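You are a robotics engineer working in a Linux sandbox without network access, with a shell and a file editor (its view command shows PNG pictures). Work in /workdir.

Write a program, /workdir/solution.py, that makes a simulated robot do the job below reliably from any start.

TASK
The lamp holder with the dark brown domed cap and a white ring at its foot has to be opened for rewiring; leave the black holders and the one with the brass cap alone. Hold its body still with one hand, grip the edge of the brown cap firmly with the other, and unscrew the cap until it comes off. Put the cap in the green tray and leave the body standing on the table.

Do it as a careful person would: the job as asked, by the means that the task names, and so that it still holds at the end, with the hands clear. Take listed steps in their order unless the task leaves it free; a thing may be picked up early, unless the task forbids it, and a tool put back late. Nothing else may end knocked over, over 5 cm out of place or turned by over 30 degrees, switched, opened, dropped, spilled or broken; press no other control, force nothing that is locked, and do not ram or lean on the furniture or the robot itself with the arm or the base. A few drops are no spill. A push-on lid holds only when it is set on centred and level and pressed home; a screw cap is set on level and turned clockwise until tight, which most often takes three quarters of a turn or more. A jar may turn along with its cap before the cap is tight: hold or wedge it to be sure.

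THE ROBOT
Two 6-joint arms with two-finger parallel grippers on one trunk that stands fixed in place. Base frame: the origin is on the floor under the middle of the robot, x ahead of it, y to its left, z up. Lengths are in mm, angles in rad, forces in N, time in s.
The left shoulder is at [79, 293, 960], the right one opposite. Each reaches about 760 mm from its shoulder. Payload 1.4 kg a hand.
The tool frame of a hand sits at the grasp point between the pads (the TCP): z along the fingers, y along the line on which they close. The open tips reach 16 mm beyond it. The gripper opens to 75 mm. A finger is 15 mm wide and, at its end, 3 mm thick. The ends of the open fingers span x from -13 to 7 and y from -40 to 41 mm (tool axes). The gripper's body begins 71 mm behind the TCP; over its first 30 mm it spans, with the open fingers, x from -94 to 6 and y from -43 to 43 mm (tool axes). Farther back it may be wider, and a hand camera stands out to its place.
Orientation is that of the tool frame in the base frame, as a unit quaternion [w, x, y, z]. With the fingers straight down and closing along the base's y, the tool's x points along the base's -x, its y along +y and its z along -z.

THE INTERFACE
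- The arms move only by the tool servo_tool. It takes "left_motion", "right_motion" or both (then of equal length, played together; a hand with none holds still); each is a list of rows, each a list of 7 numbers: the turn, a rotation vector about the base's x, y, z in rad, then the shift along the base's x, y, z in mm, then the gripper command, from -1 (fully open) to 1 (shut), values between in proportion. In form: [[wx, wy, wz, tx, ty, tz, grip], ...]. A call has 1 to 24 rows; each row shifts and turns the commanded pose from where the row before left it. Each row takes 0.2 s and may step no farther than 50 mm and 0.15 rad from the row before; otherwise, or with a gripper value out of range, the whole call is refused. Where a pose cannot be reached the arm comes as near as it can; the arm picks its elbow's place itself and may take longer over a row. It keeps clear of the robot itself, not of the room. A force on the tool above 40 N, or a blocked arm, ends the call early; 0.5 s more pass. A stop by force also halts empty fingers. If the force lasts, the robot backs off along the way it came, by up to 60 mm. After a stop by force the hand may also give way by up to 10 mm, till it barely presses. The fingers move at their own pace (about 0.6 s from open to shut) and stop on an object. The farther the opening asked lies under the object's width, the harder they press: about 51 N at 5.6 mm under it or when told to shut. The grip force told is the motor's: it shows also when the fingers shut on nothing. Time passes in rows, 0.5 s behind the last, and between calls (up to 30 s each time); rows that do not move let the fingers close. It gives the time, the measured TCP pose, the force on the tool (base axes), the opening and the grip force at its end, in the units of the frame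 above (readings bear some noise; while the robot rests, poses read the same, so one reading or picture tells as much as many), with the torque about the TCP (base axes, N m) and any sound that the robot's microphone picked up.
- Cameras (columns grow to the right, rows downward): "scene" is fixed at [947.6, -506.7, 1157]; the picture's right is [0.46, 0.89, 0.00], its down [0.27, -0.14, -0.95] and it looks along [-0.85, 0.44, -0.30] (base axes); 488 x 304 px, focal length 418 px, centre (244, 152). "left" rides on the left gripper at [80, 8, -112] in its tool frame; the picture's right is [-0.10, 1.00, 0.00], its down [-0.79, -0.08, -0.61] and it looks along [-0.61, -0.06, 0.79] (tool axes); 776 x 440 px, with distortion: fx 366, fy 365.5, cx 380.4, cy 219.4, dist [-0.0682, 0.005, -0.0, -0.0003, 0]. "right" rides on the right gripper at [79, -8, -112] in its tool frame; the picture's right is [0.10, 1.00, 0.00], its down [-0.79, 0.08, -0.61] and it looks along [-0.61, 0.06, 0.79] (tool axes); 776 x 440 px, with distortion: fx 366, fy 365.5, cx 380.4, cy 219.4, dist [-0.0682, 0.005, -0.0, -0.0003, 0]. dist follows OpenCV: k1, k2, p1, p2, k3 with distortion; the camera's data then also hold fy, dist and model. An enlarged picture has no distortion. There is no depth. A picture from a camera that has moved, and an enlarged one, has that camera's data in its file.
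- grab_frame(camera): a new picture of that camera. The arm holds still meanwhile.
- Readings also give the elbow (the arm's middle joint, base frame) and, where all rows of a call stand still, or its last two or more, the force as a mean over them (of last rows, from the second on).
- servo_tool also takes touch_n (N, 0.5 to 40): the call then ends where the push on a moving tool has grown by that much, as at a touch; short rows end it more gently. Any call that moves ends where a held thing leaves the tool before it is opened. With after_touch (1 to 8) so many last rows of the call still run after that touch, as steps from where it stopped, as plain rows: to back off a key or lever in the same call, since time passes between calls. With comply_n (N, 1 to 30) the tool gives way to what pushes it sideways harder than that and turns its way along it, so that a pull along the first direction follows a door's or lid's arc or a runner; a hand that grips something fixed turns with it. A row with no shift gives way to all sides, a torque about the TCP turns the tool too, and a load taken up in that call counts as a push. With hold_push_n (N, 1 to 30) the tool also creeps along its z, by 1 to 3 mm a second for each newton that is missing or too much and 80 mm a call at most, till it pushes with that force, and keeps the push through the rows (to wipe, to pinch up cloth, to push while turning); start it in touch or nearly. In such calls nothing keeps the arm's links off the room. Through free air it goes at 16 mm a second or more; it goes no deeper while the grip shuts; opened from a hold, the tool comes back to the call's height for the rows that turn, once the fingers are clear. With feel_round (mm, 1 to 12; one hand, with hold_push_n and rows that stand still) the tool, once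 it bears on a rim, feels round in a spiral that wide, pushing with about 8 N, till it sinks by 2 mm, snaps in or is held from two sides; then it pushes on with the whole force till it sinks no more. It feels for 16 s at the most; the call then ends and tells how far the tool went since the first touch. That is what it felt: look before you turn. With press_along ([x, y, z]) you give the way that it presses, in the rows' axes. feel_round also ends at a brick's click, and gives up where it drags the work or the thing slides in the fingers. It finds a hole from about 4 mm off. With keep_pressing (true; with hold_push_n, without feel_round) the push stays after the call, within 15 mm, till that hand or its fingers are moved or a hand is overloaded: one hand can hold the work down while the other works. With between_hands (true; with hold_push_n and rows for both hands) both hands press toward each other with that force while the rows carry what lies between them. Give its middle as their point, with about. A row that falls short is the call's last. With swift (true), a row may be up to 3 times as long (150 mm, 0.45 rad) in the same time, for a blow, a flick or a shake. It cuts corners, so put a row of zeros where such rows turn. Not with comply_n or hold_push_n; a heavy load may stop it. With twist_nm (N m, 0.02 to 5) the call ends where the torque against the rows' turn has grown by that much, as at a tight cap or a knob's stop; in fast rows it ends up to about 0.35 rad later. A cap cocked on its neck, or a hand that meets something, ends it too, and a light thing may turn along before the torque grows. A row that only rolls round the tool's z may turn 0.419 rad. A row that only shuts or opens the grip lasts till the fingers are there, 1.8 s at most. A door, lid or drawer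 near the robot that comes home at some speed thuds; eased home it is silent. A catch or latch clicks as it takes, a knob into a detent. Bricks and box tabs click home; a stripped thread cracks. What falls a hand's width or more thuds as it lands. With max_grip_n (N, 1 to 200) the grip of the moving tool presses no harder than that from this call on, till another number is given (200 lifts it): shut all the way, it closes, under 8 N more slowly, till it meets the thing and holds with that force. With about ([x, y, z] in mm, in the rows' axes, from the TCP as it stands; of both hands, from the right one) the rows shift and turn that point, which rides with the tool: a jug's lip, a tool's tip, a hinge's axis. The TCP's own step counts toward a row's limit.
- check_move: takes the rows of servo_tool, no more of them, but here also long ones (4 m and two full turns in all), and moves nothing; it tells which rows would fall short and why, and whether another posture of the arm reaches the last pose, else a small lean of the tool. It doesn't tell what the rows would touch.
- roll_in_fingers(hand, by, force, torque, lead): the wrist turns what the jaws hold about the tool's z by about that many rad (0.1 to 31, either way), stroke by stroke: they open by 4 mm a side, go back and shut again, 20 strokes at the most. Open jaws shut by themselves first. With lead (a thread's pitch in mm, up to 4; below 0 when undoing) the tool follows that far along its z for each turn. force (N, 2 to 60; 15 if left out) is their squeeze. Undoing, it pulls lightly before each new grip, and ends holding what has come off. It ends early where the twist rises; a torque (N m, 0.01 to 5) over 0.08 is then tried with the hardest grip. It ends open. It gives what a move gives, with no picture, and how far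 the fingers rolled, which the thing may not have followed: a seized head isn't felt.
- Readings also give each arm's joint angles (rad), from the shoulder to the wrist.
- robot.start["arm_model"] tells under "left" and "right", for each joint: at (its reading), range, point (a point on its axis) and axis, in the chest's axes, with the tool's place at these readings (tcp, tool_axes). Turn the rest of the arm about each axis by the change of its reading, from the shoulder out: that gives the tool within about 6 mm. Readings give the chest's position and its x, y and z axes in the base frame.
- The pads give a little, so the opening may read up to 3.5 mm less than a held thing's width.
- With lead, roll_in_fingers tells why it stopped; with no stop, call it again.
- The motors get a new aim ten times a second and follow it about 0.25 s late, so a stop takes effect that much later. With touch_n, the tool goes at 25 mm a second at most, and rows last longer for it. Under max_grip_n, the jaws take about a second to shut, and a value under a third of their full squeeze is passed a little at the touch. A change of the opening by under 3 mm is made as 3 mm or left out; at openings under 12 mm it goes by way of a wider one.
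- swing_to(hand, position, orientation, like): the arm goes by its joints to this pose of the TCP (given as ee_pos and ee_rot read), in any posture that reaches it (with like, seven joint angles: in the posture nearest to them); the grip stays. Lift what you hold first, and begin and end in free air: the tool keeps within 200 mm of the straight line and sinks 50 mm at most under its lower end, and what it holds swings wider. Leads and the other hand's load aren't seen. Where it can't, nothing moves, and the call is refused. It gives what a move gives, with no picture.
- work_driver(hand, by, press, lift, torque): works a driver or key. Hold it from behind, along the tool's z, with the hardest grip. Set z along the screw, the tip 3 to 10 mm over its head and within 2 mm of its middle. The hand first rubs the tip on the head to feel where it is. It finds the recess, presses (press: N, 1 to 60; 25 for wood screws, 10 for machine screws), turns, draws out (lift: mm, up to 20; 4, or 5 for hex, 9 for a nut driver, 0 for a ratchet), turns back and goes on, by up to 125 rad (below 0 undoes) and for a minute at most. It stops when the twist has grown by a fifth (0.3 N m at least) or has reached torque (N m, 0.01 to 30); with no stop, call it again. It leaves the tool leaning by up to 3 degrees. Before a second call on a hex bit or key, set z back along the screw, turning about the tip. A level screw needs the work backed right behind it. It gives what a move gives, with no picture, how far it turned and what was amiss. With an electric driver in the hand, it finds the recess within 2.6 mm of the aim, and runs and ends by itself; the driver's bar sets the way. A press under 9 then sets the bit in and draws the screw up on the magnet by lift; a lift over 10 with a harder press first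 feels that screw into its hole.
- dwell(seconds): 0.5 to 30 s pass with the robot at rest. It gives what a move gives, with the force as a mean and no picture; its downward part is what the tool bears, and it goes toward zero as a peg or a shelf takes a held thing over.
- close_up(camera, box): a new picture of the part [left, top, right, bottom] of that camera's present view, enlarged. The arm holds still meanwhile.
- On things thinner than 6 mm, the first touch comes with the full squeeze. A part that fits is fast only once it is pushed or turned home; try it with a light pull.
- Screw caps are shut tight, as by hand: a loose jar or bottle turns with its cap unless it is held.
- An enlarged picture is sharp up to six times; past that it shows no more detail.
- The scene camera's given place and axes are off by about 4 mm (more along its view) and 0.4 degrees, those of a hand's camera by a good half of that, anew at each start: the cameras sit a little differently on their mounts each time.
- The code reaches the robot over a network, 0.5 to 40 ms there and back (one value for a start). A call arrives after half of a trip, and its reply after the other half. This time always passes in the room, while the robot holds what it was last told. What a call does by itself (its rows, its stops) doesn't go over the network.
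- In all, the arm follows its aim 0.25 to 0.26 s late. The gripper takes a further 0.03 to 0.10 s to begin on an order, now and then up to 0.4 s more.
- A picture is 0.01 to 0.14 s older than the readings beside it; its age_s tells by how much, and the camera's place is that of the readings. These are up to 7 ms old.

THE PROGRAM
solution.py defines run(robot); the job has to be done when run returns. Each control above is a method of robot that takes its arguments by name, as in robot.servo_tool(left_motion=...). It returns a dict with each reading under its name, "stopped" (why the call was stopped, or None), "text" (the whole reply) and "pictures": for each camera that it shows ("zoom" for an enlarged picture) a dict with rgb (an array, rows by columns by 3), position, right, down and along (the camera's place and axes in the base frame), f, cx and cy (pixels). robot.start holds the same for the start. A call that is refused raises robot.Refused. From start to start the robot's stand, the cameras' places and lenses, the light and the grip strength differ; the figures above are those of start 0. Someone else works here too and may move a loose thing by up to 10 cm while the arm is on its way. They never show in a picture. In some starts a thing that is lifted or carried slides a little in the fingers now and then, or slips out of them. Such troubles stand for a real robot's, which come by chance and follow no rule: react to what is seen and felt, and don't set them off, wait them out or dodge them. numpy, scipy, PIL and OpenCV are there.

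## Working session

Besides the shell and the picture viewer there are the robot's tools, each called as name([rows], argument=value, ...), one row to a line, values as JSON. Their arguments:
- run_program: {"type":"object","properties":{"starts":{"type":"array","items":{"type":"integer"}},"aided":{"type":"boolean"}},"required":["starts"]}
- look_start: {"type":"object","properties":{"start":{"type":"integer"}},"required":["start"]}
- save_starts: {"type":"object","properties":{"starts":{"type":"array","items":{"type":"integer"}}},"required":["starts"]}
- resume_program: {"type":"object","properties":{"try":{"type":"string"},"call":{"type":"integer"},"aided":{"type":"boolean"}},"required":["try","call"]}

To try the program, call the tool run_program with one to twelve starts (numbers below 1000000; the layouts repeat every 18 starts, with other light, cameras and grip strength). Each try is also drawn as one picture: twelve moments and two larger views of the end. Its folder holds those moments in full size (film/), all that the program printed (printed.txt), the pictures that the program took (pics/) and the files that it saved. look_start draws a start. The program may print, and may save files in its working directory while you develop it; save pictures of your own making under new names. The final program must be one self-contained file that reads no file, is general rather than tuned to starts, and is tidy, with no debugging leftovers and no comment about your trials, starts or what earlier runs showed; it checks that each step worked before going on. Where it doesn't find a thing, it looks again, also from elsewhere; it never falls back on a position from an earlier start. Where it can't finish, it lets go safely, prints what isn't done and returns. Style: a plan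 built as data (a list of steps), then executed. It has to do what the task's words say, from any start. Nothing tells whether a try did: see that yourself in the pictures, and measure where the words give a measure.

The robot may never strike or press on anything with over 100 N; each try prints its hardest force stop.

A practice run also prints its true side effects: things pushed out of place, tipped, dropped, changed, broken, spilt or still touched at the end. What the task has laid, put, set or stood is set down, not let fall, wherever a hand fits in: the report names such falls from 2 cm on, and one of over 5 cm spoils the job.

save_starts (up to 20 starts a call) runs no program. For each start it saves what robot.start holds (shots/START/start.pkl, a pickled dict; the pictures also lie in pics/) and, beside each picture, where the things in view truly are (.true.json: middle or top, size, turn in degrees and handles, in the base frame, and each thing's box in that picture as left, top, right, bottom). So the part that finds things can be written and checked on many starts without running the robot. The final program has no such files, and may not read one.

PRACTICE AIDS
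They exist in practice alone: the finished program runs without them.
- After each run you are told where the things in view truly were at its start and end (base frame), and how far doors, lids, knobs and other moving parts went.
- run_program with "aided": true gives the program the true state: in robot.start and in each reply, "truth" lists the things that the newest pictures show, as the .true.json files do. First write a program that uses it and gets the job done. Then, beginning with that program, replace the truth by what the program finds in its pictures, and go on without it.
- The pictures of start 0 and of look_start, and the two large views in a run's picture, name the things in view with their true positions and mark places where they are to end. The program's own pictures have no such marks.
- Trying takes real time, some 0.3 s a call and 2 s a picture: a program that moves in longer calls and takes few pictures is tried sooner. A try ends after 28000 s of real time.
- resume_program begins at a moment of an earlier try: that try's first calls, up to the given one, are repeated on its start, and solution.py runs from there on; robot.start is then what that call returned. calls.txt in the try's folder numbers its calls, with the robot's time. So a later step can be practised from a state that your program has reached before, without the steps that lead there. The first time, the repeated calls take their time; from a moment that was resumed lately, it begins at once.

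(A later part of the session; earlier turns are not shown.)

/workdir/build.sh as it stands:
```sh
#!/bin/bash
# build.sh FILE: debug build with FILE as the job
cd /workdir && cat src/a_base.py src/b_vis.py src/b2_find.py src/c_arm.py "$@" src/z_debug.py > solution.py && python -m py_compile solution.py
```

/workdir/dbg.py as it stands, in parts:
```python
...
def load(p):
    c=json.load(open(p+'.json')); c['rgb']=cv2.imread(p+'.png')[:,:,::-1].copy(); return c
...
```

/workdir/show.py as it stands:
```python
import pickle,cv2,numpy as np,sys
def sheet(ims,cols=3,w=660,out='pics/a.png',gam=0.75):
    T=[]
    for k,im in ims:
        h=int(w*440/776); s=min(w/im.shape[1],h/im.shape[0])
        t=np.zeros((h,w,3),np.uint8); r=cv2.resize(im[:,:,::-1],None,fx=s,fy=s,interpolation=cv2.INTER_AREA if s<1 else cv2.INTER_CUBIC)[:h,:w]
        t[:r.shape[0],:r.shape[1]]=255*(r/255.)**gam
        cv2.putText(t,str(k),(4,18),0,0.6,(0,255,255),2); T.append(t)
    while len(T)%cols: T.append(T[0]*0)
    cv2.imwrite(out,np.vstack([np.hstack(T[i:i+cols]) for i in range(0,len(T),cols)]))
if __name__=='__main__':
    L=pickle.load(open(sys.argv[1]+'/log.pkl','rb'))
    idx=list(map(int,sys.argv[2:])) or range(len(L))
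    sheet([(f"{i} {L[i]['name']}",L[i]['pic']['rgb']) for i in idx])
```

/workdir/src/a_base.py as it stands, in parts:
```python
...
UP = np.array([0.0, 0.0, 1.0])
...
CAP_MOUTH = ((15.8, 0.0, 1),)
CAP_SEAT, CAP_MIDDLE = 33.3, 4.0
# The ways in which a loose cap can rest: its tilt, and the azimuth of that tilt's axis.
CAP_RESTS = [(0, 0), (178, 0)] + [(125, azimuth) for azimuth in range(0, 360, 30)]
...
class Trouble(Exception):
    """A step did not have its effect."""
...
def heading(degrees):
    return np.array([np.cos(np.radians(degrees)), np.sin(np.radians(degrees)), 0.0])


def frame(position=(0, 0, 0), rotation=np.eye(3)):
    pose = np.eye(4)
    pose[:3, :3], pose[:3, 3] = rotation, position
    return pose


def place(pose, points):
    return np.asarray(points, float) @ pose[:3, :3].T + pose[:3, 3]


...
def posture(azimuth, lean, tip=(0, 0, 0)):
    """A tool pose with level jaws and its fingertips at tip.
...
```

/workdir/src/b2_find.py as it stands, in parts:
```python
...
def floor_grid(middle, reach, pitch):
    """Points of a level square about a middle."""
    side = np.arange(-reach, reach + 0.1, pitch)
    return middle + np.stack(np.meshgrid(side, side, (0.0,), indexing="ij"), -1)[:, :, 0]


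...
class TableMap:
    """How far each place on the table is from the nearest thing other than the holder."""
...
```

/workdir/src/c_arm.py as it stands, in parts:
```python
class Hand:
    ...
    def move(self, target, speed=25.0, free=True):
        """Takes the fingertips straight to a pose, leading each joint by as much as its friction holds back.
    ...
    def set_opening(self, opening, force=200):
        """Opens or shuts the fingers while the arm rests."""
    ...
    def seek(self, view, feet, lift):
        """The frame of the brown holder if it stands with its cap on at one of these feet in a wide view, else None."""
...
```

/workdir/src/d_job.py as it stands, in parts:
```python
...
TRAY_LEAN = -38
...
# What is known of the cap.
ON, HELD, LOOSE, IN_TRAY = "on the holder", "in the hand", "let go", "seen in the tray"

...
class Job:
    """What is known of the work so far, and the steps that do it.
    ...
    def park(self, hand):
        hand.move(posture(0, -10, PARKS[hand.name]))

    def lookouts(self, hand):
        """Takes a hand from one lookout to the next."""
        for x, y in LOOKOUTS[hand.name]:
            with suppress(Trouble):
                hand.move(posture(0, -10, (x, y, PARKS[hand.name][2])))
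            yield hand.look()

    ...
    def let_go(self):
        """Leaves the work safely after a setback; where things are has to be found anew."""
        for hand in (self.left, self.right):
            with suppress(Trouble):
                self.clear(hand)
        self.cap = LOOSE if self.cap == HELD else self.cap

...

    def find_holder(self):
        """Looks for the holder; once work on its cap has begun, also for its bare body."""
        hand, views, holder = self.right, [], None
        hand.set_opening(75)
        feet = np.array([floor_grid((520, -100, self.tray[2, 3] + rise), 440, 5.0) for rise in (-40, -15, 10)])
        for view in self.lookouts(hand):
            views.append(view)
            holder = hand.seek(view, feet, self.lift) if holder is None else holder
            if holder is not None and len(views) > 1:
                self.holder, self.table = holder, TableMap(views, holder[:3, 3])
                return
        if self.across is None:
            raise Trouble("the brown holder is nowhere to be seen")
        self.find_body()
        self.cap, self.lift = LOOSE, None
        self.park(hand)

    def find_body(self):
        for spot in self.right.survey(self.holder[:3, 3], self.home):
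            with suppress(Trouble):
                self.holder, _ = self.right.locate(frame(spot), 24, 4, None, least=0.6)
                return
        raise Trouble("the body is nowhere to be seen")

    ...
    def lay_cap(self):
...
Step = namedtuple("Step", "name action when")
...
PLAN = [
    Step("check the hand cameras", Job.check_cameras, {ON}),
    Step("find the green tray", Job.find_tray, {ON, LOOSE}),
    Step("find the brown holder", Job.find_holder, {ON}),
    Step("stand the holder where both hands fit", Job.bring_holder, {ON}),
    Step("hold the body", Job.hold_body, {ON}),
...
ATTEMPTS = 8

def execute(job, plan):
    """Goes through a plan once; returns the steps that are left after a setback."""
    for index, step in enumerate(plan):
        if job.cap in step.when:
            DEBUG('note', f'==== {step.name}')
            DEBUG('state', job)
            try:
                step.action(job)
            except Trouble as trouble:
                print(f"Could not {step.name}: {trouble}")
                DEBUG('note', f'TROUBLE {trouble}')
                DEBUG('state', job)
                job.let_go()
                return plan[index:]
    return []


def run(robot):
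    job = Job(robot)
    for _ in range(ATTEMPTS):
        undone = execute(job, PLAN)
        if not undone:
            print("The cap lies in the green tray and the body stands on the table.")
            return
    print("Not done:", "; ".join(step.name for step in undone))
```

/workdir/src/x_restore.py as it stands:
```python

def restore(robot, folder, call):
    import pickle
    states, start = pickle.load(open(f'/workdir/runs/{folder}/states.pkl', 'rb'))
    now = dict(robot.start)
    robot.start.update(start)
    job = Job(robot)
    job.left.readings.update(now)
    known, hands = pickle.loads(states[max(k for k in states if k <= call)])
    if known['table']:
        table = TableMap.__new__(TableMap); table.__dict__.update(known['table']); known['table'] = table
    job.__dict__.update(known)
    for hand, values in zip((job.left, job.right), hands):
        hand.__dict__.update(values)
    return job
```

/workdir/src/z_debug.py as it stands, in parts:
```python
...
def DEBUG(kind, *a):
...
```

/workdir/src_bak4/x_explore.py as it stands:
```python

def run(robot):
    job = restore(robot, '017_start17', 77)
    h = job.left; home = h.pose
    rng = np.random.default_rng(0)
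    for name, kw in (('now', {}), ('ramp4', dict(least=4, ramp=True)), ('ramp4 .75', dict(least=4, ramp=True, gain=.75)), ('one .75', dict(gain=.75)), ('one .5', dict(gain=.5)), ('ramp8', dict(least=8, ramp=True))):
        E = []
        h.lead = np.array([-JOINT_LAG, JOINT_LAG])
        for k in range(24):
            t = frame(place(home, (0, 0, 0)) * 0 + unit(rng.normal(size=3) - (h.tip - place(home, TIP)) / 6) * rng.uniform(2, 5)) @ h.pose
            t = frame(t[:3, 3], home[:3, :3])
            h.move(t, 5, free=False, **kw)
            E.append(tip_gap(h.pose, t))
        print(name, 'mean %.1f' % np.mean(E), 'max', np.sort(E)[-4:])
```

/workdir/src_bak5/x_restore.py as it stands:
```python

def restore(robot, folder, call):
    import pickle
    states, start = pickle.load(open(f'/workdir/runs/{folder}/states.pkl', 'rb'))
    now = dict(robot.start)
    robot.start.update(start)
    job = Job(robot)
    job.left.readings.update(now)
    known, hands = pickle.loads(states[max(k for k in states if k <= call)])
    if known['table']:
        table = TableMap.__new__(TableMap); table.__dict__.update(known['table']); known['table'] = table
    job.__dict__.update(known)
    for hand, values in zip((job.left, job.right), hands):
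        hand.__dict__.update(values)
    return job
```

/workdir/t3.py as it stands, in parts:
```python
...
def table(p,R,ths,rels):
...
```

```bash
cd /workdir && ls runs/028_start130 runs/026_start107 runs/016_start4; cat src/x_explore.py; for s in 120 123 126; do grep -n -A9 "pull 24\|pull 15: left 1[1-9]" runs/028_start$s/trace.txt | grep -v '~' | cut -c1-110 | tail -7; python -c "
import pickle;print(sorted(pickle.load(open('runs/028_start$s/states.pkl','rb'))[0]))"; done
```

```text
runs/016_start4:
calls.txt
film
film.png
log.pkl
pics
printed.txt
solution.py
states.pkl
trace.txt

runs/026_start107:
calls.txt
film
film.png
log.pkl
pics
printed.txt
solution.py
states.pkl
trace.txt

runs/028_start130:
calls.txt
film
film.png
log.pkl
pics
printed.txt
solution.py
states.pkl
trace.txt

def run(robot):
    job = restore(robot, '019_start107', 238)
    L, R = job.left, job.right
    def go(rows, tag, **k):
        r = L.call('servo_tool', left_motion=rows, **k)
        DEBUG('note', f"{tag:18} tip {L.tip} F {L.readings['left_ft_force']} M {L.readings['left_moment']} op {L.opening} {L.readings['left_gripper_force']} R {R.tip}")
        L.look_at(L.tip, 40)
    DEBUG('note', f'tip {L.tip}')
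    L.look_at(L.tip, 40); R.look_at(R.tip + 30 * UP, 40)
    go([[0, 0, 0, 0, 0, 0, 1]] * 3, 'soft', max_grip_n=8)
    go([[0, 0, 0, 0, 0, 0, 1 - 35 / 37.5]] * 3, '35', max_grip_n=8)
    go([[0, 0, 0, 0, 0, 0, 1 - 39 / 37.5]] * 3, '39', max_grip_n=8)
    go([[0, 0, 0, 0, 0, 0, 1 - 48 / 37.5]] * 3, '48', max_grip_n=8)
263:[62] pull 24: left 21.4 gain 21.4 openings 33.4 34.6
265-   #240 l t229 tip [ 338.  -184.   824.9] err [-0.8  0.2 -2.1] 0.7deg F [2.4, -4.5, -2.2] M [0.05, 0.05, 0
267-   #241 l t231 tip [ 330.8 -131.3  818.3] err [-0.4 -0.8 -0.9] 0.4deg F [-5.9, 6.6, 0.5] M [-0.04, -0.03, 
268-[62] ==== lay the cap in the green tray
270-   #242 l t235 tip [333.3  71.5 801.2] err [ 0.6  1.1 -0.6] 0.1deg F [4.3, -4.2, -2.0] M [0.1, 0.04, 0.04]
271-[63] tray [329.7  79.1 756.8] yaw 178 share 0.93 n 186
272-   #244 l t236 tip [329.8  80.1 775.2] err [ 0.1  1.  -0.7] 0.4deg F [-2.4, 0.4, 2.9] M [0.03, 0.12, 0.11]
[0, 10, 16, 22, 45, 74, 239, 241, 250, 252, 257, 287]
254:[60] pull 24: left 19.3 gain 19.2 openings 32.3 34.6
256-   #232 l t219 tip [ 400.3 -190.6  818.7] err [ 0.8  0.3 -3.8] 0.6deg F [3.0, -4.7, -0.9] M [0.14, 0.07, 0
258-   #233 l t220 tip [ 392.3 -135.2  817.5] err [ 0.6  1.1 -0.1] 0.3deg F [-1.7, 1.4, -0.6] M [-0.03, 0.02, 
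259-[60] ==== lay the cap in the green tray
261-   #234 l t224 tip [426.3  78.2 805.4] err [-0.6 -0.8  1.2] 0.3deg F [2.6, -2.0, -1.5] M [0.02, 0.11, 0.01
262-[61] tray [422.6  82.  756.3] yaw 5 share 1.00 n 174
263-   #236 l t226 tip [422.3  82.4 775.7] err [-0.3  0.3  0.4] 0.3deg F [0.3, -0.7, 2.3] M [0.09, 0.08, 0.02]
[0, 10, 16, 22, 46, 75, 231, 233, 241, 243, 248, 277]
257:[60] pull 15: left 13.2 gain 13.2 openings 33.0 34.6
259-   #232 l t226 tip [ 390.7 -123.2  821.1] err [-1.7  0.5 -2.3] 0.7deg F [2.0, -3.6, -3.0] M [0.08, 0.08, 0
261-   #233 l t228 tip [384.8 -66.8 820.1] err [-0.5  0.1 -2. ] 0.6deg F [-0.3, -1.6, -0.4] M [-0.08, 0.02, 0.
262-[60] ==== lay the cap in the green tray
264-   #234 l t232 tip [391.5 120.2 808.3] err [ 1.  -1.2  1.9] 0.2deg F [2.6, -1.1, -2.1] M [0.02, -0.03, -0.
265-[61] tray [382.4 129.8 760.3] yaw 174 share 0.99 n 178
266-   #236 l t234 tip [382.1 129.9 779.3] err [-0.3  0.1 -0.1] 0.1deg F [-0.4, -1.0, 2.0] M [0.06, 0.08, 0.06
[0, 10, 16, 22, 46, 77, 231, 233, 242, 244, 249, 279]
```

```bash
cd /workdir && cat > src/x_drop.py <<'E'

def run(robot):
    import json
    folder, call, drop = json.load(open('/workdir/exp.json'))
    job = restore(robot, folder, call)
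    left, plain, count = job.left, job.left.call, [0]

    def spoiled(control, **k):
        rows = k.get('left_motion')
        if rows and count[0] is not None:
            at = drop - count[0]
            count[0] += len(rows)
            if at < len(rows):
                count[0] = None
                rows = [r[:6] + [r[6] if i < at else 1 - 44 / 37.5] for i, r in enumerate(rows)][:at + 3]
                plain(control, left_motion=rows)
                left.aim, left.grip = left.pose, 1 - 44 / 37.5
                DEBUG('note', f'DROPPED at {left.tip}')
                DEBUG('state', job)
                raise Trouble('dropped')
        return plain(control, **k)
    left.call = spoiled
    try:
        left.move(frame(-22 * heading(job.azimuth) - UP) @ left.pose, 6)
        left.move(posture(job.azimuth, TRAY_LEAN, place(job.across, 53 * UP - 80 * heading(job.azimuth))), 8)
        job.lay_cap()
    except Trouble:
        job.let_go()
    for _ in range(ATTEMPTS):
        if not execute(job, PLAN):
            print('done')
            return
E
./build.sh src/d_job.py src/x_restore.py src/x_drop.py; echo '["028_start123", 231, 2]' > exp.json; sed -n '231,236p' runs/028_start123/calls.txt | cut -c1-150
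```

```text
231 217.3 s servo_tool
232 218.6 s servo_tool
233 220.5 s servo_tool
234 224.0 s servo_tool
235 224.0 s grab_frame
236 225.8 s servo_tool
```

resume_program(try="028_start123", call=231)

```text
start 123: the program ran to its end; ended at 375 s after 111 calls; force stops 0; side effects: none; picture: runs/029_start123/film.png
truly, at the start (base frame, mm): brown lamp holder middle [520.0, -90.0, 780.0], turned 180.0 degrees; sorting tray middle [420.0, 90.0, 774.0], turned 180.0 degrees; brown lamp holder cap middle [520.0, -90.0, 805.0], turned 180.0 degrees; sorting tray middle [578.0, 60.0, 774.0], turned 179.0 degrees; kitchen scale tare button middle [552.0, -345.0, 779.0], slid to -0.0 (shut 0.0, open 2.0); kitchen scale middle [638.0, -290.0, 769.0], turned -90.0 degrees
truly, at the end (base frame, mm): brown lamp holder middle [521.0, -91.0, 780.0], turned -171.0 degrees; sorting tray middle [421.0, 89.0, 774.0], turned 180.0 degrees; brown lamp holder cap middle [425.0, 79.0, 776.0], turned 13.0 degrees; screwdriver middle [545.0, 399.0, 768.0], turned 0.0 degrees; sorting tray middle [578.0, 60.0, 774.0], turned 179.0 degrees; kitchen scale middle [638.0, -290.0, 769.0], turned -90.0 degrees
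truly, parts that move: kitchen scale tare button slides from 0 (shut) to 2 (open) mm: -0 at the start, -0 to -0 on the way, -0 at the end; lot two bulb carton flap turns from 0 (shut) to 170 (open) degrees: 0 at the start, 0 to 0 on the way, 0 at the end; lot one bulb carton flap turns from 0 (shut) to 170 (open) degrees: 0 at the start, 0 to 0 on the way, 0 at the end
Could not stand the body back in its place: the holder is not where it was seen
done
```

```bash
cd /workdir && cat > tr.sh <<'E'
#!/bin/bash
grep -v '~' runs/$1/trace.txt | grep -v 'sees cap.*share 0\.[0-4]' | grep -v '^   #' | cut -c1-${2:-140}
E
chmod +x tr.sh; ./tr.sh 029_start123
```

```text
[-1] DROPPED at [ 400.3 -191.1  820.9]
[-1] ==== find the green tray
[0] tray [460.1 100.1 727.2] yaw 3 share 0.87 n 82
[1] tray [423.8  81.1 754.9] yaw 4 share 0.99 n 155
[1] ==== pick up the loose cap
[8] left sees cap [339.9 -99.  768.6] moved [ 2.  -7.6  3.7] axis [ 0.2 -0.  10. ] share 0.84
[9] tray [415.5  87.8 754.9] yaw 4 share 1.00 n 40
[9] fetch azimuth -55 room 15
[10] left sees cap [337.3 -96.8 768.5] moved [-2.6  2.3 -0.1] axis [ 0.2  0.  10. ] share 0.82
[11] left sees cap [337.1 -97.9 768.7] moved [-0.2 -1.1  0.2] axis [ 0.2  0.1 10. ] share 0.87
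[12] left sees cap [338.6 -98.3 768.5] moved [ 1.5 -0.4 -0.1] axis [ 0.2  0.1 10. ] share 0.88
[12] ==== lay the cap in the green tray
[13] tray [427.8  76.8 753.7] yaw 5 share 0.90 n 167
[14] tray [421.4  79.9 755.9] yaw 5 share 1.00 n 179
[14] cap down, tip in tray [ 1.5 -0.6 10.4]
[14] ==== let go of the body
[14] ==== see the cap lie in the tray
[16] left sees cap [422.1  83.  773.1] moved [ 0.6 -0.9  7.1] axis [ 0.2  0.2 10. ] share 0.73
[17] tray [431.1  83.3 750. ] yaw 5 share 0.95 n 123
[17] ==== stand the body back in its place
[19] right sees foot [ 402.  -205.9  751.9] moved [ 19.6   5.8 -10.6] axis [2.1 1.3] lift None share 0.83
[20] right sees foot [ 403.4 -206.6  752.5] moved [ 1.4 -0.7  0.6] axis [2.1 1.5] lift None share 0.82
[21] right sees foot [ 403.5 -219.9  751.9] moved [  0.1 -13.3  -0.6] axis [1.7 1.3] lift None share 0.04
[21] TROUBLE the holder is not where it was seen
[21] ==== stand the body back in its place
[23] right sees foot [ 459.6 -245.8  751.9] moved [ 5.6  0.1 -6.1] axis [2.  1.2] lift None share 0.78
[24] right sees foot [ 459.9 -248.5  753.1] moved [ 0.3 -2.7  1.2] axis [2.1 1.3] lift None share 0.81
[25] right sees foot [ 460.3 -248.5  753.2] moved [0.4 0.  0.1] axis [1.7 1.4] lift None share 0.81
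[26] right sees foot [ 460.5 -246.4  754.4] moved [0.2 2.  1.2] axis [1.3 1.6] lift None share 0.84
[27] right sees foot [520.6 -90.3 768.6] moved [0.5 0.  0.2] axis [2.2 1.4] lift None share 0.75
[28] right sees foot [524.9 -90.8 756.4] moved [-1.   1.4 -0.4] axis [0.9 1.3] lift None share 0.78
[28] ==== take the hands away
```

```bash
cd /workdir && grep -v '~' runs/029_start123/trace.txt | sed -n '/^\[19\] right/,/TROUBLE/p' | cut -c1-150; python show.py runs/029_start123 2 7 20 21 22 23
```

```text
[19] right sees foot [ 402.  -205.9  751.9] moved [ 19.6   5.8 -10.6] axis [2.1 1.3] lift None share 0.83
   #69 r t331 tip [ 353.4 -219.5  842.1] err [-1.4 -0.8 -1.4] 0.6deg F [0.4, 0.1, 1.6] M [0.01, 0.06, -0.03] op 55.1
[20] right sees foot [ 403.4 -206.6  752.5] moved [ 1.4 -0.7  0.6] axis [2.1 1.5] lift None share 0.82
   #71 r t333 tip [ 378.1 -213.4  811.4] err [-0.2 -0.2  0. ] 0.4deg F [-4.0, 0.5, -0.1] M [-0.01, 0.08, -0.06] op 55.1
[21] right sees foot [ 403.5 -219.9  751.9] moved [  0.1 -13.3  -0.6] axis [1.7 1.3] lift None share 0.04
[21] TROUBLE the holder is not where it was seen
```

View /workdir/pics/a.png

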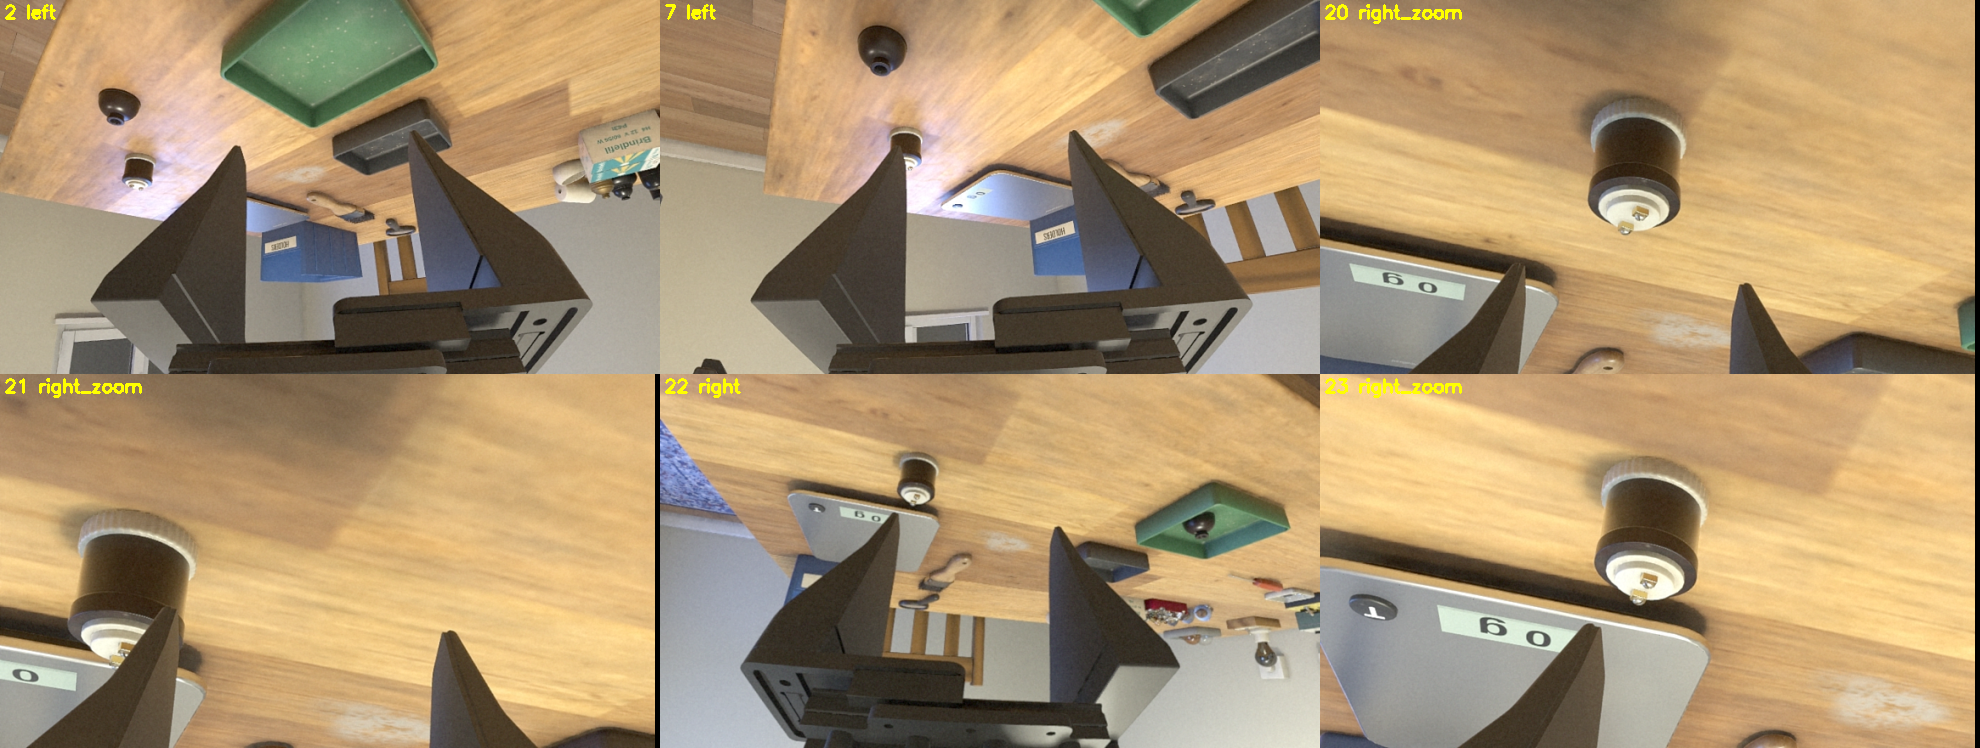

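```bash
cd /workdir && python - <<'E'
p='src/x_drop.py'; s=open(p).read()
s=s.replace("    folder, call, drop = json.load(open('/workdir/exp.json'))\n","    todo = json.load(open('/workdir/exp.json'))\n    folder, call, drop = todo[0]\n    json.dump(todo[1:], open('/workdir/exp.json', 'w'))\n    print('drop', drop)\n")
open(p,'w').write(s)
import json
json.dump([["028_start123",231,k] for k in (0,7,13,17,20,22)],open('exp.json','w'))
E
./build.sh src/d_job.py src/x_restore.py src/x_drop.py
```

```text
(no output)
```

resume_program(try="028_start123", call=231)

```text
start 123: the program ran to its end; ended at 2087 s after 381 calls; force stops 0; side effects: brown holder was pushed out of place; picture: runs/030_start123/film.png
truly, at the start (base frame, mm): brown lamp holder middle [520.0, -90.0, 780.0], turned 180.0 degrees; sorting tray middle [420.0, 90.0, 774.0], turned 180.0 degrees; brown lamp holder cap middle [520.0, -90.0, 805.0], turned 180.0 degrees; sorting tray middle [578.0, 60.0, 774.0], turned 179.0 degrees; kitchen scale tare button middle [552.0, -345.0, 779.0], slid to -0.0 (shut 0.0, open 2.0); kitchen scale middle [638.0, -290.0, 769.0], turned -90.0 degrees
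truly, at the end (base frame, mm): brown lamp holder middle [402.0, -205.0, 780.0], turned 171.0 degrees; brown lamp holder cap middle [402.0, -205.0, 808.0], turned -2.0 degrees; sorting tray middle [420.0, 90.0, 774.0], turned 180.0 degrees; kitchen scale tare button middle [552.0, -345.0, 779.0], slid to -0.0 (shut 0.0, open 2.0); screwdriver middle [545.0, 399.0, 768.0], turned 0.0 degrees; sorting tray middle [578.0, 60.0, 774.0], turned 179.0 degrees; kitchen scale middle [638.0, -290.0, 769.0], turned -90.0 degrees
truly, parts that move: kitchen scale tare button slides from 0 (shut) to 2 (open) mm: -0 at the start, -0 to -0 on the way, -0 at the end; lot two bulb carton flap turns from 0 (shut) to 170 (open) degrees: 0 at the start, 0 to 0 on the way, 0 at the end; lot one bulb carton flap turns from 0 (shut) to 170 (open) degrees: 0 at the start, 0 to 0 on the way, 0 at the end
drop 0
Could not pick up the loose cap: the cap is nowhere to be seen
Could not pick up the loose cap: the cap is nowhere to be seen
Could not pick up the loose cap: the cap is nowhere to be seen
Could not pick up the loose cap: the cap is nowhere to be seen
Could not pick up the loose cap: the cap is nowhere to be seen
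Could not pick up the loose cap: the cap is nowhere to be seen
Could not pick up the loose cap: the cap is nowhere to be seen
Could not pick up the loose cap: the cap is nowhere to be seen
```

```bash
cd /workdir && cat exp.json; ./tr.sh 030_start123 | grep -E "DROP|sees cap|TROUBLE|fetch"
```

```text
[["028_start123", 231, 7], ["028_start123", 231, 13], ["028_start123", 231, 17], ["028_start123", 231, 20], ["028_start123", 231, 22]][-1] DROPPED at [ 400.6 -196.4  821.2]
[11] left sees cap [ 401.3 -205.1  805.3] moved [-1.1  7.6 28.4] axis [ 6.3 -4.9 -6. ] share 0.53
[11] left sees cap [ 401.3 -206.5  805.4] moved [-12.2  12.7  28.5] axis [-8.1  4.2 -4.1] share 0.51
[12] left sees cap [ 401.5 -206.1  800.2] moved [ 5.5  9.6 25.9] axis [ 0.5 -1.3 -9.9] share 0.51
[14] left sees cap [ 409.8 -213.1  797.4] moved [ 1.1  3.6 20.5] axis [ 0.2 -8.  -5.9] share 0.54
[14] left sees cap [ 410.1 -210.1  799.4] moved [ 4.5  7.5 22.5] axis [ 3.7 -7.4 -5.7] share 0.51
[29] TROUBLE the cap is nowhere to be seen
[40] left sees cap [ 401.3 -205.1  804.8] moved [-1.1  7.6 28.9] axis [ 6.4 -4.9 -5.9] share 0.50
[40] left sees cap [ 401.4 -206.7  804.7] moved [-12.1  12.5  28.8] axis [-8.1  3.9 -4.4] share 0.50
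[43] left sees cap [ 408.3 -211.9  794.9] moved [-0.9  1.  19. ] axis [ 0.2 -8.2 -5.8] share 0.51
[60] TROUBLE the cap is nowhere to be seen
[71] left sees cap [ 399.1 -203.5  806.5] moved [-8.9  6.  29.9] axis [ 1.4 -7.8 -6.1] share 0.53
[72] left sees cap [ 402.9 -208.3  802.4] moved [ 1.4 10.9 31.8] axis [-7.8  4.  -4.8] share 0.50
[74] left sees cap [ 409.1 -212.2  797.2] moved [ 0.3  4.6 20.7] axis [ 0.3 -8.  -6. ] share 0.51
[89] TROUBLE the cap is nowhere to be seen
[102] left sees cap [ 414.1 -222.7  783.5] moved [ 6.2 -6.7 18.8] axis [ 0.4 -0.6 10. ] share 0.51
[102] left sees cap [ 402.2 -206.1  799.4] moved [-5.8  9.6 19. ] axis [ 0.4 -1.3 -9.9] share 0.50
[105] left sees cap [ 409.9 -214.1  796.9] moved [ 1.4  2.5 19.8] axis [ 0.2 -8.2 -5.8] share 0.52
[114] left sees cap [479.   48.9 770.3] moved [ 9.8 15.9 -6.8] axis [-7.9 -0.4 -6.1] share 0.50
[121] TROUBLE the cap is nowhere to be seen
[133] left sees cap [ 402.6 -207.9  802.8] moved [-2.2  2.5 27. ] axis [ 4.1 -7.  -5.8] share 0.51
[133] left sees cap [ 401.  -204.4  805.2] moved [-1.4  8.4 29.4] axis [ 6.3 -4.8 -6.1] share 0.52
[133] left sees cap [ 401.6 -205.8  805.2] moved [-6.4 16.7 29.4] axis [-0.6  8.8 -4.7] share 0.51
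[136] left sees cap [ 409.8 -212.5  797.5] moved [ 0.4  4.4 21.7] axis [ 0.5 -8.1 -5.9] share 0.52
[151] TROUBLE the cap is nowhere to be seen
[162] left sees cap [ 401.  -204.5  805.5] moved [-1.4  8.2 30.6] axis [ 6.3 -4.8 -6.1] share 0.52
[162] left sees cap [ 401.4 -206.5  805.1] moved [-12.1  12.7  30.2] axis [-8.2  4.  -4.2] share 0.50
[163] left sees cap [ 401.7 -206.4  799.9] moved [ 5.8  9.3 27.6] axis [ 0.5 -1.4 -9.9] share 0.50
[181] TROUBLE the cap is nowhere to be seen
[193] left sees cap [ 402.5 -206.1  804.4] moved [-3.9  6.7 29.5] axis [ 6.7 -5.  -5.5] share 0.53
[196] left sees cap [ 410.  -214.2  797. ] moved [ 1.   6.7 22.1] axis [ 0.4 -8.1 -5.9] share 0.51
[205] left sees cap [394.4  28.5 782.6] moved [10.1  6.7  7.7] axis [-0.6  6.9 -7.2] share 0.51
[212] TROUBLE the cap is nowhere to be seen
[223] left sees cap [ 402.4 -207.9  802.4] moved [-2.3  2.5 25. ] axis [ 4.1 -7.1 -5.8] share 0.50
[223] left sees cap [ 401.9 -205.8  803.8] moved [-0.5  7.  26.4] axis [ 6.5 -4.9 -5.8] share 0.53
[223] left sees cap [ 401.8 -206.2  804.1] moved [-6.2 16.2 26.8] axis [-0.5  8.4 -5.3] share 0.51
[224] left sees cap [ 401.5 -206.2  799.9] moved [ 5.6  9.6 25.2] axis [ 0.5 -1.4 -9.9] share 0.50
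[224] left sees cap [ 401.6 -206.5  804.9] moved [ 0.1 12.7 33.5] axis [-8.2  3.9 -4.3] share 0.50
[244] TROUBLE the cap is nowhere to be seen
```

```bash
cd /workdir && python - <<'E'
p='src/d_job.py'; s=open(p).read()
old=s[s.index('    def find_holder(self):'):s.index('    def find_body(self):')]
new='''    def find_holder(self):
        """Looks for the holder with its cap on. Once work on the cap has begun, it may as well have come off."""
        hand, views, holder = self.right, [], None
        lift = THREAD if self.lift is None else self.lift
        hand.set_opening(75)
        feet = np.array([floor_grid((520, -100, self.tray[2, 3] + rise), 440, 5.0) for rise in (-40, -15, 10)])
        for view in self.lookouts(hand):
            views.append(view)
            holder = hand.seek(view, feet, lift) if holder is None else holder
            if holder is not None and len(views) > 1:
                self.holder, self.table = holder, TableMap(views, holder[:3, 3])
                self.cap, self.lift = ON, lift
                return
        if self.across is None:
            raise Trouble("the brown holder is nowhere to be seen")
        self.cap, self.lift = LOOSE, None
        self.park(hand)

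'''
s=s.replace(old,new)
s=s.replace('Step("find the brown holder", Job.find_holder, {ON}),','Step("find the brown holder", Job.find_holder, {ON, LOOSE}),')
s=s.replace('''ON, HELD, LOOSE, IN_TRAY = "on the holder", "in the hand", "let go", "seen in the tray"''','''ON, HELD, LOOSE, IN_TRAY = "on the holder", "in the hand", "loose somewhere", "in the green tray"''')
old=s[s.index('def execute(job, plan):'):]
new='''def execute(job, plan):
    """Goes through a plan once; returns the step that met with a setback, if any did."""
    for step in plan:
        if job.cap in step.when:
            DEBUG('note', f'==== {step.name}')
            DEBUG('state', job)
            try:
                step.action(job)
            except Trouble as trouble:
                print(f"Could not {step.name}: {trouble}.")
                DEBUG('note', f'TROUBLE {trouble}')
                DEBUG('state', job)
                job.let_go()
                return step
    return None


def run(robot):
    job = Job(robot)
    for _ in range(ATTEMPTS):
        failed = execute(job, PLAN)
        if failed is None:
            print("Done: the cap lies in the green tray and the body stands on the table.")
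            return
    print(f"Not done: {failed.name}, and all steps after it. The cap is {job.cap}.")
'''
s=s.replace(old,new); open(p,'w').write(s)
p='src/a_base.py'; s=open(p).read()
s=s.replace("CAP_SEAT, CAP_MIDDLE = 33.3, 4.0\n","# The height of the tight cap's rim, that of the cap's middle over its rim, and the cap's rise along its thread.\nCAP_SEAT, CAP_MIDDLE, THREAD = 33.3, 4.0, 3.0\n")
open(p,'w').write(s)
import json
json.dump([["028_start123",231,k] for k in (0,7,13,17,20,22)],open('exp.json','w'))
E
sed -i 's/for _ in range(ATTEMPTS):/for _ in range(3):/' src/x_drop.py; ./build.sh src/d_job.py src/x_restore.py src/x_drop.py
```

```text
(no output)
```

resume_program(try="028_start123", call=231)

```text
start 123: the program ran to its end; ended at 399 s after 170 calls; force stops 0; side effects: none; picture: runs/031_start123/film.png
truly, at the start (base frame, mm): brown lamp holder middle [520.0, -90.0, 780.0], turned 180.0 degrees; sorting tray middle [420.0, 90.0, 774.0], turned 180.0 degrees; brown lamp holder cap middle [520.0, -90.0, 805.0], turned 180.0 degrees; sorting tray middle [578.0, 60.0, 774.0], turned 179.0 degrees; kitchen scale tare button middle [552.0, -345.0, 779.0], slid to -0.0 (shut 0.0, open 2.0); kitchen scale middle [638.0, -290.0, 769.0], turned -90.0 degrees
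truly, at the end (base frame, mm): brown lamp holder middle [518.0, -92.0, 780.0], turned -178.0 degrees; brown lamp holder cap middle [417.0, 88.0, 776.0], turned 30.0 degrees; sorting tray middle [421.0, 89.0, 774.0], turned -180.0 degrees; screwdriver middle [545.0, 399.0, 768.0], turned 0.0 degrees; sorting tray middle [578.0, 60.0, 774.0], turned 179.0 degrees; kitchen scale middle [638.0, -290.0, 769.0], turned -90.0 degrees
truly, parts that move: kitchen scale tare button slides from 0 (shut) to 2 (open) mm: -0 at the start, -0 to -0 on the way, -0 at the end; lot two bulb carton flap turns from 0 (shut) to 170 (open) degrees: 0 at the start, 0 to 0 on the way, 0 at the end; lot one bulb carton flap turns from 0 (shut) to 170 (open) degrees: 0 at the start, 0 to 0 on the way, 0 at the end
drop 0
done
```

resume_program(try="028_start123", call=231)

```text
start 123: the program ran to its end; ended at 534 s after 185 calls; force stops 0; side effects: none; picture: runs/032_start123/film.png
truly, at the start (base frame, mm): brown lamp holder middle [520.0, -90.0, 780.0], turned 180.0 degrees; sorting tray middle [420.0, 90.0, 774.0], turned 180.0 degrees; brown lamp holder cap middle [520.0, -90.0, 805.0], turned 180.0 degrees; sorting tray middle [578.0, 60.0, 774.0], turned 179.0 degrees; kitchen scale tare button middle [552.0, -345.0, 779.0], slid to -0.0 (shut 0.0, open 2.0); kitchen scale middle [638.0, -290.0, 769.0], turned -90.0 degrees
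truly, at the end (base frame, mm): brown lamp holder middle [520.0, -91.0, 780.0], turned -171.0 degrees; sorting tray middle [418.0, 86.0, 774.0], turned 180.0 degrees; brown lamp holder cap middle [422.0, 76.0, 776.0], turned -21.0 degrees; screwdriver middle [545.0, 399.0, 768.0], turned 0.0 degrees; sorting tray middle [578.0, 60.0, 774.0], turned 179.0 degrees; kitchen scale middle [638.0, -290.0, 769.0], turned -90.0 degrees
truly, parts that move: kitchen scale tare button slides from 0 (shut) to 2 (open) mm: -0 at the start, -0 to -0 on the way, -0 at the end; lot two bulb carton flap turns from 0 (shut) to 170 (open) degrees: 0 at the start, 0 to 0 on the way, 0 at the end; lot one bulb carton flap turns from 0 (shut) to 170 (open) degrees: 0 at the start, 0 to 0 on the way, 0 at the end
drop 7
Could not pick up the loose cap: the left hand was stopped: stopped in row 8 (left hand): the held thing left the tool; the commanded pose is now the measured one.
Could not stand the body back in its place: the holder is not where it was seen.
done
```

resume_program(try="028_start123", call=231)

```text
start 123: the program ran to its end; ended at 375 s after 125 calls; force stops 0; side effects: none; picture: runs/033_start123/film.png
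truly, at the start (base frame, mm): brown lamp holder middle [520.0, -90.0, 780.0], turned 180.0 degrees; sorting tray middle [420.0, 90.0, 774.0], turned 180.0 degrees; brown lamp holder cap middle [520.0, -90.0, 805.0], turned 180.0 degrees; sorting tray middle [578.0, 60.0, 774.0], turned 179.0 degrees; kitchen scale tare button middle [552.0, -345.0, 779.0], slid to -0.0 (shut 0.0, open 2.0); kitchen scale middle [638.0, -290.0, 769.0], turned -90.0 degrees
truly, at the end (base frame, mm): brown lamp holder middle [520.0, -91.0, 780.0], turned -173.0 degrees; sorting tray middle [421.0, 89.0, 774.0], turned 180.0 degrees; brown lamp holder cap middle [425.0, 83.0, 776.0], turned -8.0 degrees; screwdriver middle [545.0, 399.0, 768.0], turned 0.0 degrees; sorting tray middle [578.0, 60.0, 774.0], turned 179.0 degrees; kitchen scale middle [638.0, -290.0, 769.0], turned -90.0 degrees
truly, parts that move: kitchen scale tare button slides from 0 (shut) to 2 (open) mm: -0 at the start, -0 to -0 on the way, -0 at the end; lot two bulb carton flap turns from 0 (shut) to 170 (open) degrees: 0 at the start, 0 to 0 on the way, 0 at the end; lot one bulb carton flap turns from 0 (shut) to 170 (open) degrees: 0 at the start, 0 to 0 on the way, 0 at the end
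drop 13
Could not stand the body back in its place: the holder is not where it was seen.
done
```

resume_program(try="028_start123", call=231)

```text
start 123: the program ran to its end; ended at 436 s after 133 calls; force stops 0; side effects: brown holder was pushed out of place; picture: runs/034_start123/film.png
truly, at the start (base frame, mm): brown lamp holder middle [520.0, -90.0, 780.0], turned 180.0 degrees; sorting tray middle [420.0, 90.0, 774.0], turned 180.0 degrees; brown lamp holder cap middle [520.0, -90.0, 805.0], turned 180.0 degrees; sorting tray middle [578.0, 60.0, 774.0], turned 179.0 degrees; kitchen scale tare button middle [552.0, -345.0, 779.0], slid to -0.0 (shut 0.0, open 2.0); kitchen scale middle [638.0, -290.0, 769.0], turned -90.0 degrees
truly, at the end (base frame, mm): brown lamp holder middle [402.0, -205.0, 780.0], turned 171.0 degrees; sorting tray middle [420.0, 90.0, 774.0], turned 180.0 degrees; brown lamp holder cap middle [401.0, -9.0, 772.0], turned -1.0 degrees; kitchen scale tare button middle [552.0, -345.0, 779.0], slid to -0.0 (shut 0.0, open 2.0); screwdriver middle [545.0, 399.0, 768.0], turned 0.0 degrees; kitchen scale middle [638.0, -290.0, 769.0], turned -90.0 degrees; sorting tray middle [578.0, 60.0, 774.0], turned 179.0 degrees
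truly, parts that move: kitchen scale tare button slides from 0 (shut) to 2 (open) mm: -0 at the start, -0 to -0 on the way, -0 at the end; lot two bulb carton flap turns from 0 (shut) to 170 (open) degrees: 0 at the start, 0 to 0 on the way, 0 at the end; lot one bulb carton flap turns from 0 (shut) to 170 (open) degrees: 0 at the start, 0 to 0 on the way, 0 at the end
drop 17
Could not pick up the loose cap: the cap is not where it was seen.
Could not pick up the loose cap: the cap is not where it was seen.
Could not pick up the loose cap: the cap is not where it was seen.
```

resume_program(try="028_start123", call=231)

```text
start 123: the program ran to its end; ended at 372 s after 122 calls; force stops 0; side effects: none; picture: runs/035_start123/film.png
truly, at the start (base frame, mm): brown lamp holder middle [520.0, -90.0, 780.0], turned 180.0 degrees; sorting tray middle [420.0, 90.0, 774.0], turned 180.0 degrees; brown lamp holder cap middle [520.0, -90.0, 805.0], turned 180.0 degrees; sorting tray middle [578.0, 60.0, 774.0], turned 179.0 degrees; kitchen scale tare button middle [552.0, -345.0, 779.0], slid to -0.0 (shut 0.0, open 2.0); kitchen scale middle [638.0, -290.0, 769.0], turned -90.0 degrees
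truly, at the end (base frame, mm): brown lamp holder middle [522.0, -88.0, 780.0], turned -168.0 degrees; sorting tray middle [422.0, 90.0, 774.0], turned 180.0 degrees; brown lamp holder cap middle [429.0, 81.0, 776.0], turned 29.0 degrees; screwdriver middle [545.0, 399.0, 768.0], turned 0.0 degrees; sorting tray middle [578.0, 60.0, 774.0], turned 179.0 degrees; kitchen scale middle [638.0, -290.0, 769.0], turned -90.0 degrees
truly, parts that move: kitchen scale tare button slides from 0 (shut) to 2 (open) mm: -0 at the start, -0 to -0 on the way, -0 at the end; lot two bulb carton flap turns from 0 (shut) to 170 (open) degrees: 0 at the start, 0 to 0 on the way, 0 at the end; lot one bulb carton flap turns from 0 (shut) to 170 (open) degrees: 0 at the start, 0 to 0 on the way, 0 at the end
drop 20
Could not stand the body back in its place: the holder is not where it was seen.
done
```

resume_program(try="028_start123", call=231)

```text
start 123: the program ran to its end; ended at 375 s after 124 calls; force stops 0; side effects: brown holder/cap tipped; picture: runs/036_start123/film.png
truly, at the start (base frame, mm): brown lamp holder middle [520.0, -90.0, 780.0], turned 180.0 degrees; sorting tray middle [420.0, 90.0, 774.0], turned 180.0 degrees; brown lamp holder cap middle [520.0, -90.0, 805.0], turned 180.0 degrees; sorting tray middle [578.0, 60.0, 774.0], turned 179.0 degrees; kitchen scale tare button middle [552.0, -345.0, 779.0], slid to -0.0 (shut 0.0, open 2.0); kitchen scale middle [638.0, -290.0, 769.0], turned -90.0 degrees
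truly, at the end (base frame, mm): brown lamp holder middle [521.0, -88.0, 780.0], turned -172.0 degrees; brown lamp holder cap middle [427.0, 82.0, 776.0], turned 59.0 degrees; sorting tray middle [421.0, 89.0, 774.0], turned 180.0 degrees; screwdriver middle [545.0, 399.0, 768.0], turned 0.0 degrees; sorting tray middle [578.0, 60.0, 774.0], turned 179.0 degrees; kitchen scale middle [638.0, -290.0, 769.0], turned -90.0 degrees
truly, parts that move: kitchen scale tare button slides from 0 (shut) to 2 (open) mm: -0 at the start, -0 to -0 on the way, -0 at the end; lot two bulb carton flap turns from 0 (shut) to 170 (open) degrees: 0 at the start, 0 to 0 on the way, 0 at the end; lot one bulb carton flap turns from 0 (shut) to 170 (open) degrees: 0 at the start, 0 to 0 on the way, 0 at the end
drop 22
Could not stand the body back in its place: the holder is not where it was seen.
done
```

```bash
cd /workdir && for r in 032 034 036; do echo $r; ./tr.sh ${r}_start123 125 | grep -E "DROP|sees cap|TROUBLE|fetch" | head -14; done; grep -v '~' runs/032_start123/trace.txt | grep -B8 -m1 "TROUBLE the left" | cut -c1-140;  grep -B3 -m1 TROUBLE runs/034_start123/trace.txt | cut -c1-140
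```

```text
032
[-1] DROPPED at [ 395.3 -145.6  821.3]
[16] left sees cap [ 399.3 -150.2  768.1] moved [ 5.4 -6.8  2.6] axis [ 0.2  0.1 10. ] share 0.86
[17] fetch azimuth -53 room 15
[18] left sees cap [ 393.9 -152.4  769.1] moved [-5.4 -2.1  1. ] axis [ 0.2 -0.  10. ] share 0.78
[19] left sees cap [ 393.1 -153.4  769.9] moved [-0.8 -1.   0.9] axis [ 0.2  0.1 10. ] share 0.78
[20] left sees cap [ 392.  -154.5  770. ] moved [-1.1 -1.1  0.1] axis [ 0.2  0.1 10. ] share 0.78
[20] TROUBLE the left hand was stopped: stopped in row 8 (left hand): the held thing left the tool; the commanded pose is now
[38] left sees cap [ 396.6 -146.1  768.6] moved [ 2.1 -2.2  4.2] axis [ 0.2  0.1 10. ] share 0.84
[39] fetch azimuth -53 room 15
[40] left sees cap [ 391.5 -147.9  769. ] moved [-5.2 -1.8  0.5] axis [ 0.2 -0.  10. ] share 0.79
[41] left sees cap [ 390.8 -148.9  769.5] moved [-0.6 -1.   0.5] axis [ 0.2  0.1 10. ] share 0.78
[42] left sees cap [ 390.2 -150.4  770. ] moved [-0.6 -1.5  0.5] axis [ 0.2  0.2 10. ] share 0.77
[46] left sees cap [419.6  79.7 772.5] moved [-1.4 -0.2  7. ] axis [ 0.2  0.2 10. ] share 0.73
[51] TROUBLE the holder is not where it was seen
034
[-1] DROPPED at [414.8  -6.3 810.5]
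[13] left sees cap [406.1  -9.6 765.3] moved [1.4 2.1 0.8] axis [ 0.2  0.  10. ] share 0.69
[14] fetch azimuth -87 room 7
[15] left sees cap [398.5  -9.8 763.8] moved [-7.5 -0.2 -1.5] axis [ 0.3 -0.2 10. ] share 0.72
[16] left sees cap [398.6 -11.5 764. ] moved [ 0.  -1.7  0.2] axis [ 0.2 -0.2 10. ] share 0.64
[17] left sees cap [398.7 -11.7 765. ] moved [ 0.1 -0.2  1. ] axis [ 0.2 -0.2 10. ] share 0.53
[17] TROUBLE the cap is not where it was seen
[28] left sees cap [406.9 -10.  765.9] moved [ 3.  -4.6  1.8] axis [ 0.2  0.  10. ] share 0.66
[29] fetch azimuth -87 room 7
[30] left sees cap [398.7  -9.5 764.1] moved [-8.2  0.5 -1.7] axis [ 0.2 -0.3 10. ] share 0.71
[31] left sees cap [398.8 -10.6 764. ] moved [ 0.1 -1.1 -0.1] axis [ 0.2 -0.2 10. ] share 0.65
[32] left sees cap [398.6 -11.3 765. ] moved [-0.2 -0.8  1. ] axis [ 0.2 -0.2 10. ] share 0.55
[32] TROUBLE the cap is not where it was seen
[45] left sees cap [405.7  -9.6 764.6] moved [-0.1 -1.3  2. ] axis [ 0.2  0.  10. ] share 0.68
036
[-1] DROPPED at [425.4  64.3 806.7]
[12] left sees cap [433.4  -3.2 780.4] moved [-8.6 13.1  0.4] axis [ -0.3  -0.  -10. ] share 0.86
[13] fetch azimuth -84 room 3
[14] left sees cap [428.   -3.1 779.4] moved [-5.5  0.  -1. ] axis [ -0.4   0.2 -10. ] share 0.75
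[15] left sees cap [426.9  -6.  780.2] moved [-1.1 -2.8  0.8] axis [ -0.3   0.1 -10. ] share 0.68
[16] left sees cap [426.7  -6.9 781. ] moved [-0.2 -0.9  0.8] axis [ -0.3   0.1 -10. ] share 0.66
[19] left sees cap [427.5  84.3 786.8] moved [-0.  -1.   4.9] axis [ -0.7   0.3 -10. ] share 0.67
[24] TROUBLE the holder is not where it was seen
   #52 l t339 tip [ 387.6 -146.9  781.2] err [ 0.5 -1.4  0.8] 0.3deg F [-4.3, 6.4, 0.7] M [0.04, -0.01, 0.01] op 58.1
[20] left sees cap [ 392.  -154.5  770. ] moved [-1.1 -1.1  0.1] axis [ 0.2  0.1 10. ] share 0.78
   #54 l t340 tip [ 390.3 -150.5  772. ] err [-0.5  2.5 -0.5] 0.3deg F [-6.3, 9.5, 2.2] M [0.01, 0.01, 0.01] op 58.1
   #55 l t341 tip [ 391.  -149.3  768.4] err [ 0.7  1.2 -0.6] 0.3deg F [-1.6, 2.3, 1.7] M [0.04, 0.01, 0.01] op 58.1
   #56 l t342 tip [ 390.8 -151.   766.8] err [ 0.5 -0.5  0.8] 0.1deg F [-0.3, 0.6, 2.3] M [0.06, 0.06, -0.02] op 58.1
   #57 l t343 tip [ 391.7 -150.9  766.4] err [ 1.4 -0.5  3.4] 0.2deg F [1.0, -1.3, 4.2] M [-0.02, 0.11, -0.04] op 58.1
   #58 l t344 tip [ 390.5 -151.6  766.4] err [ 0.2 -1.2  6.4] 0.2deg F [0.1, 0.1, 4.3] M [-0.02, 0.13, -0.11] op 57.8
   #63 !! ['stopped in row 8 (left hand): the held thing left the tool; the commanded pose is now the measured one']
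[20] TROUBLE the left hand was stopped: stopped in row 8 (left hand): the held thing left the tool; the commanded pose is now the measured o
        ~l short [ 0.7  0.3 -1.   0.9  0.6 -0.6] way [ 1  1 -1 -1  1  1] lead [1.4 1.  0.7 0.4 1.2 0.5] bias [ 0.2  0.9 -0.2  0.  -0.9 -1.7]
   #49 l t298 tip [397.2  -0.7 773.8] err [-0.8  0.8 -0.5] 0.4deg F [-2.5, 2.2, 1.0] M [-0.02, 0.05, -0.02] op 57.8
[17] left sees cap [398.7 -11.7 765. ] moved [ 0.1 -0.2  1. ] axis [ 0.2 -0.2 10. ] share 0.53
[17] TROUBLE the cap is not where it was seen
```

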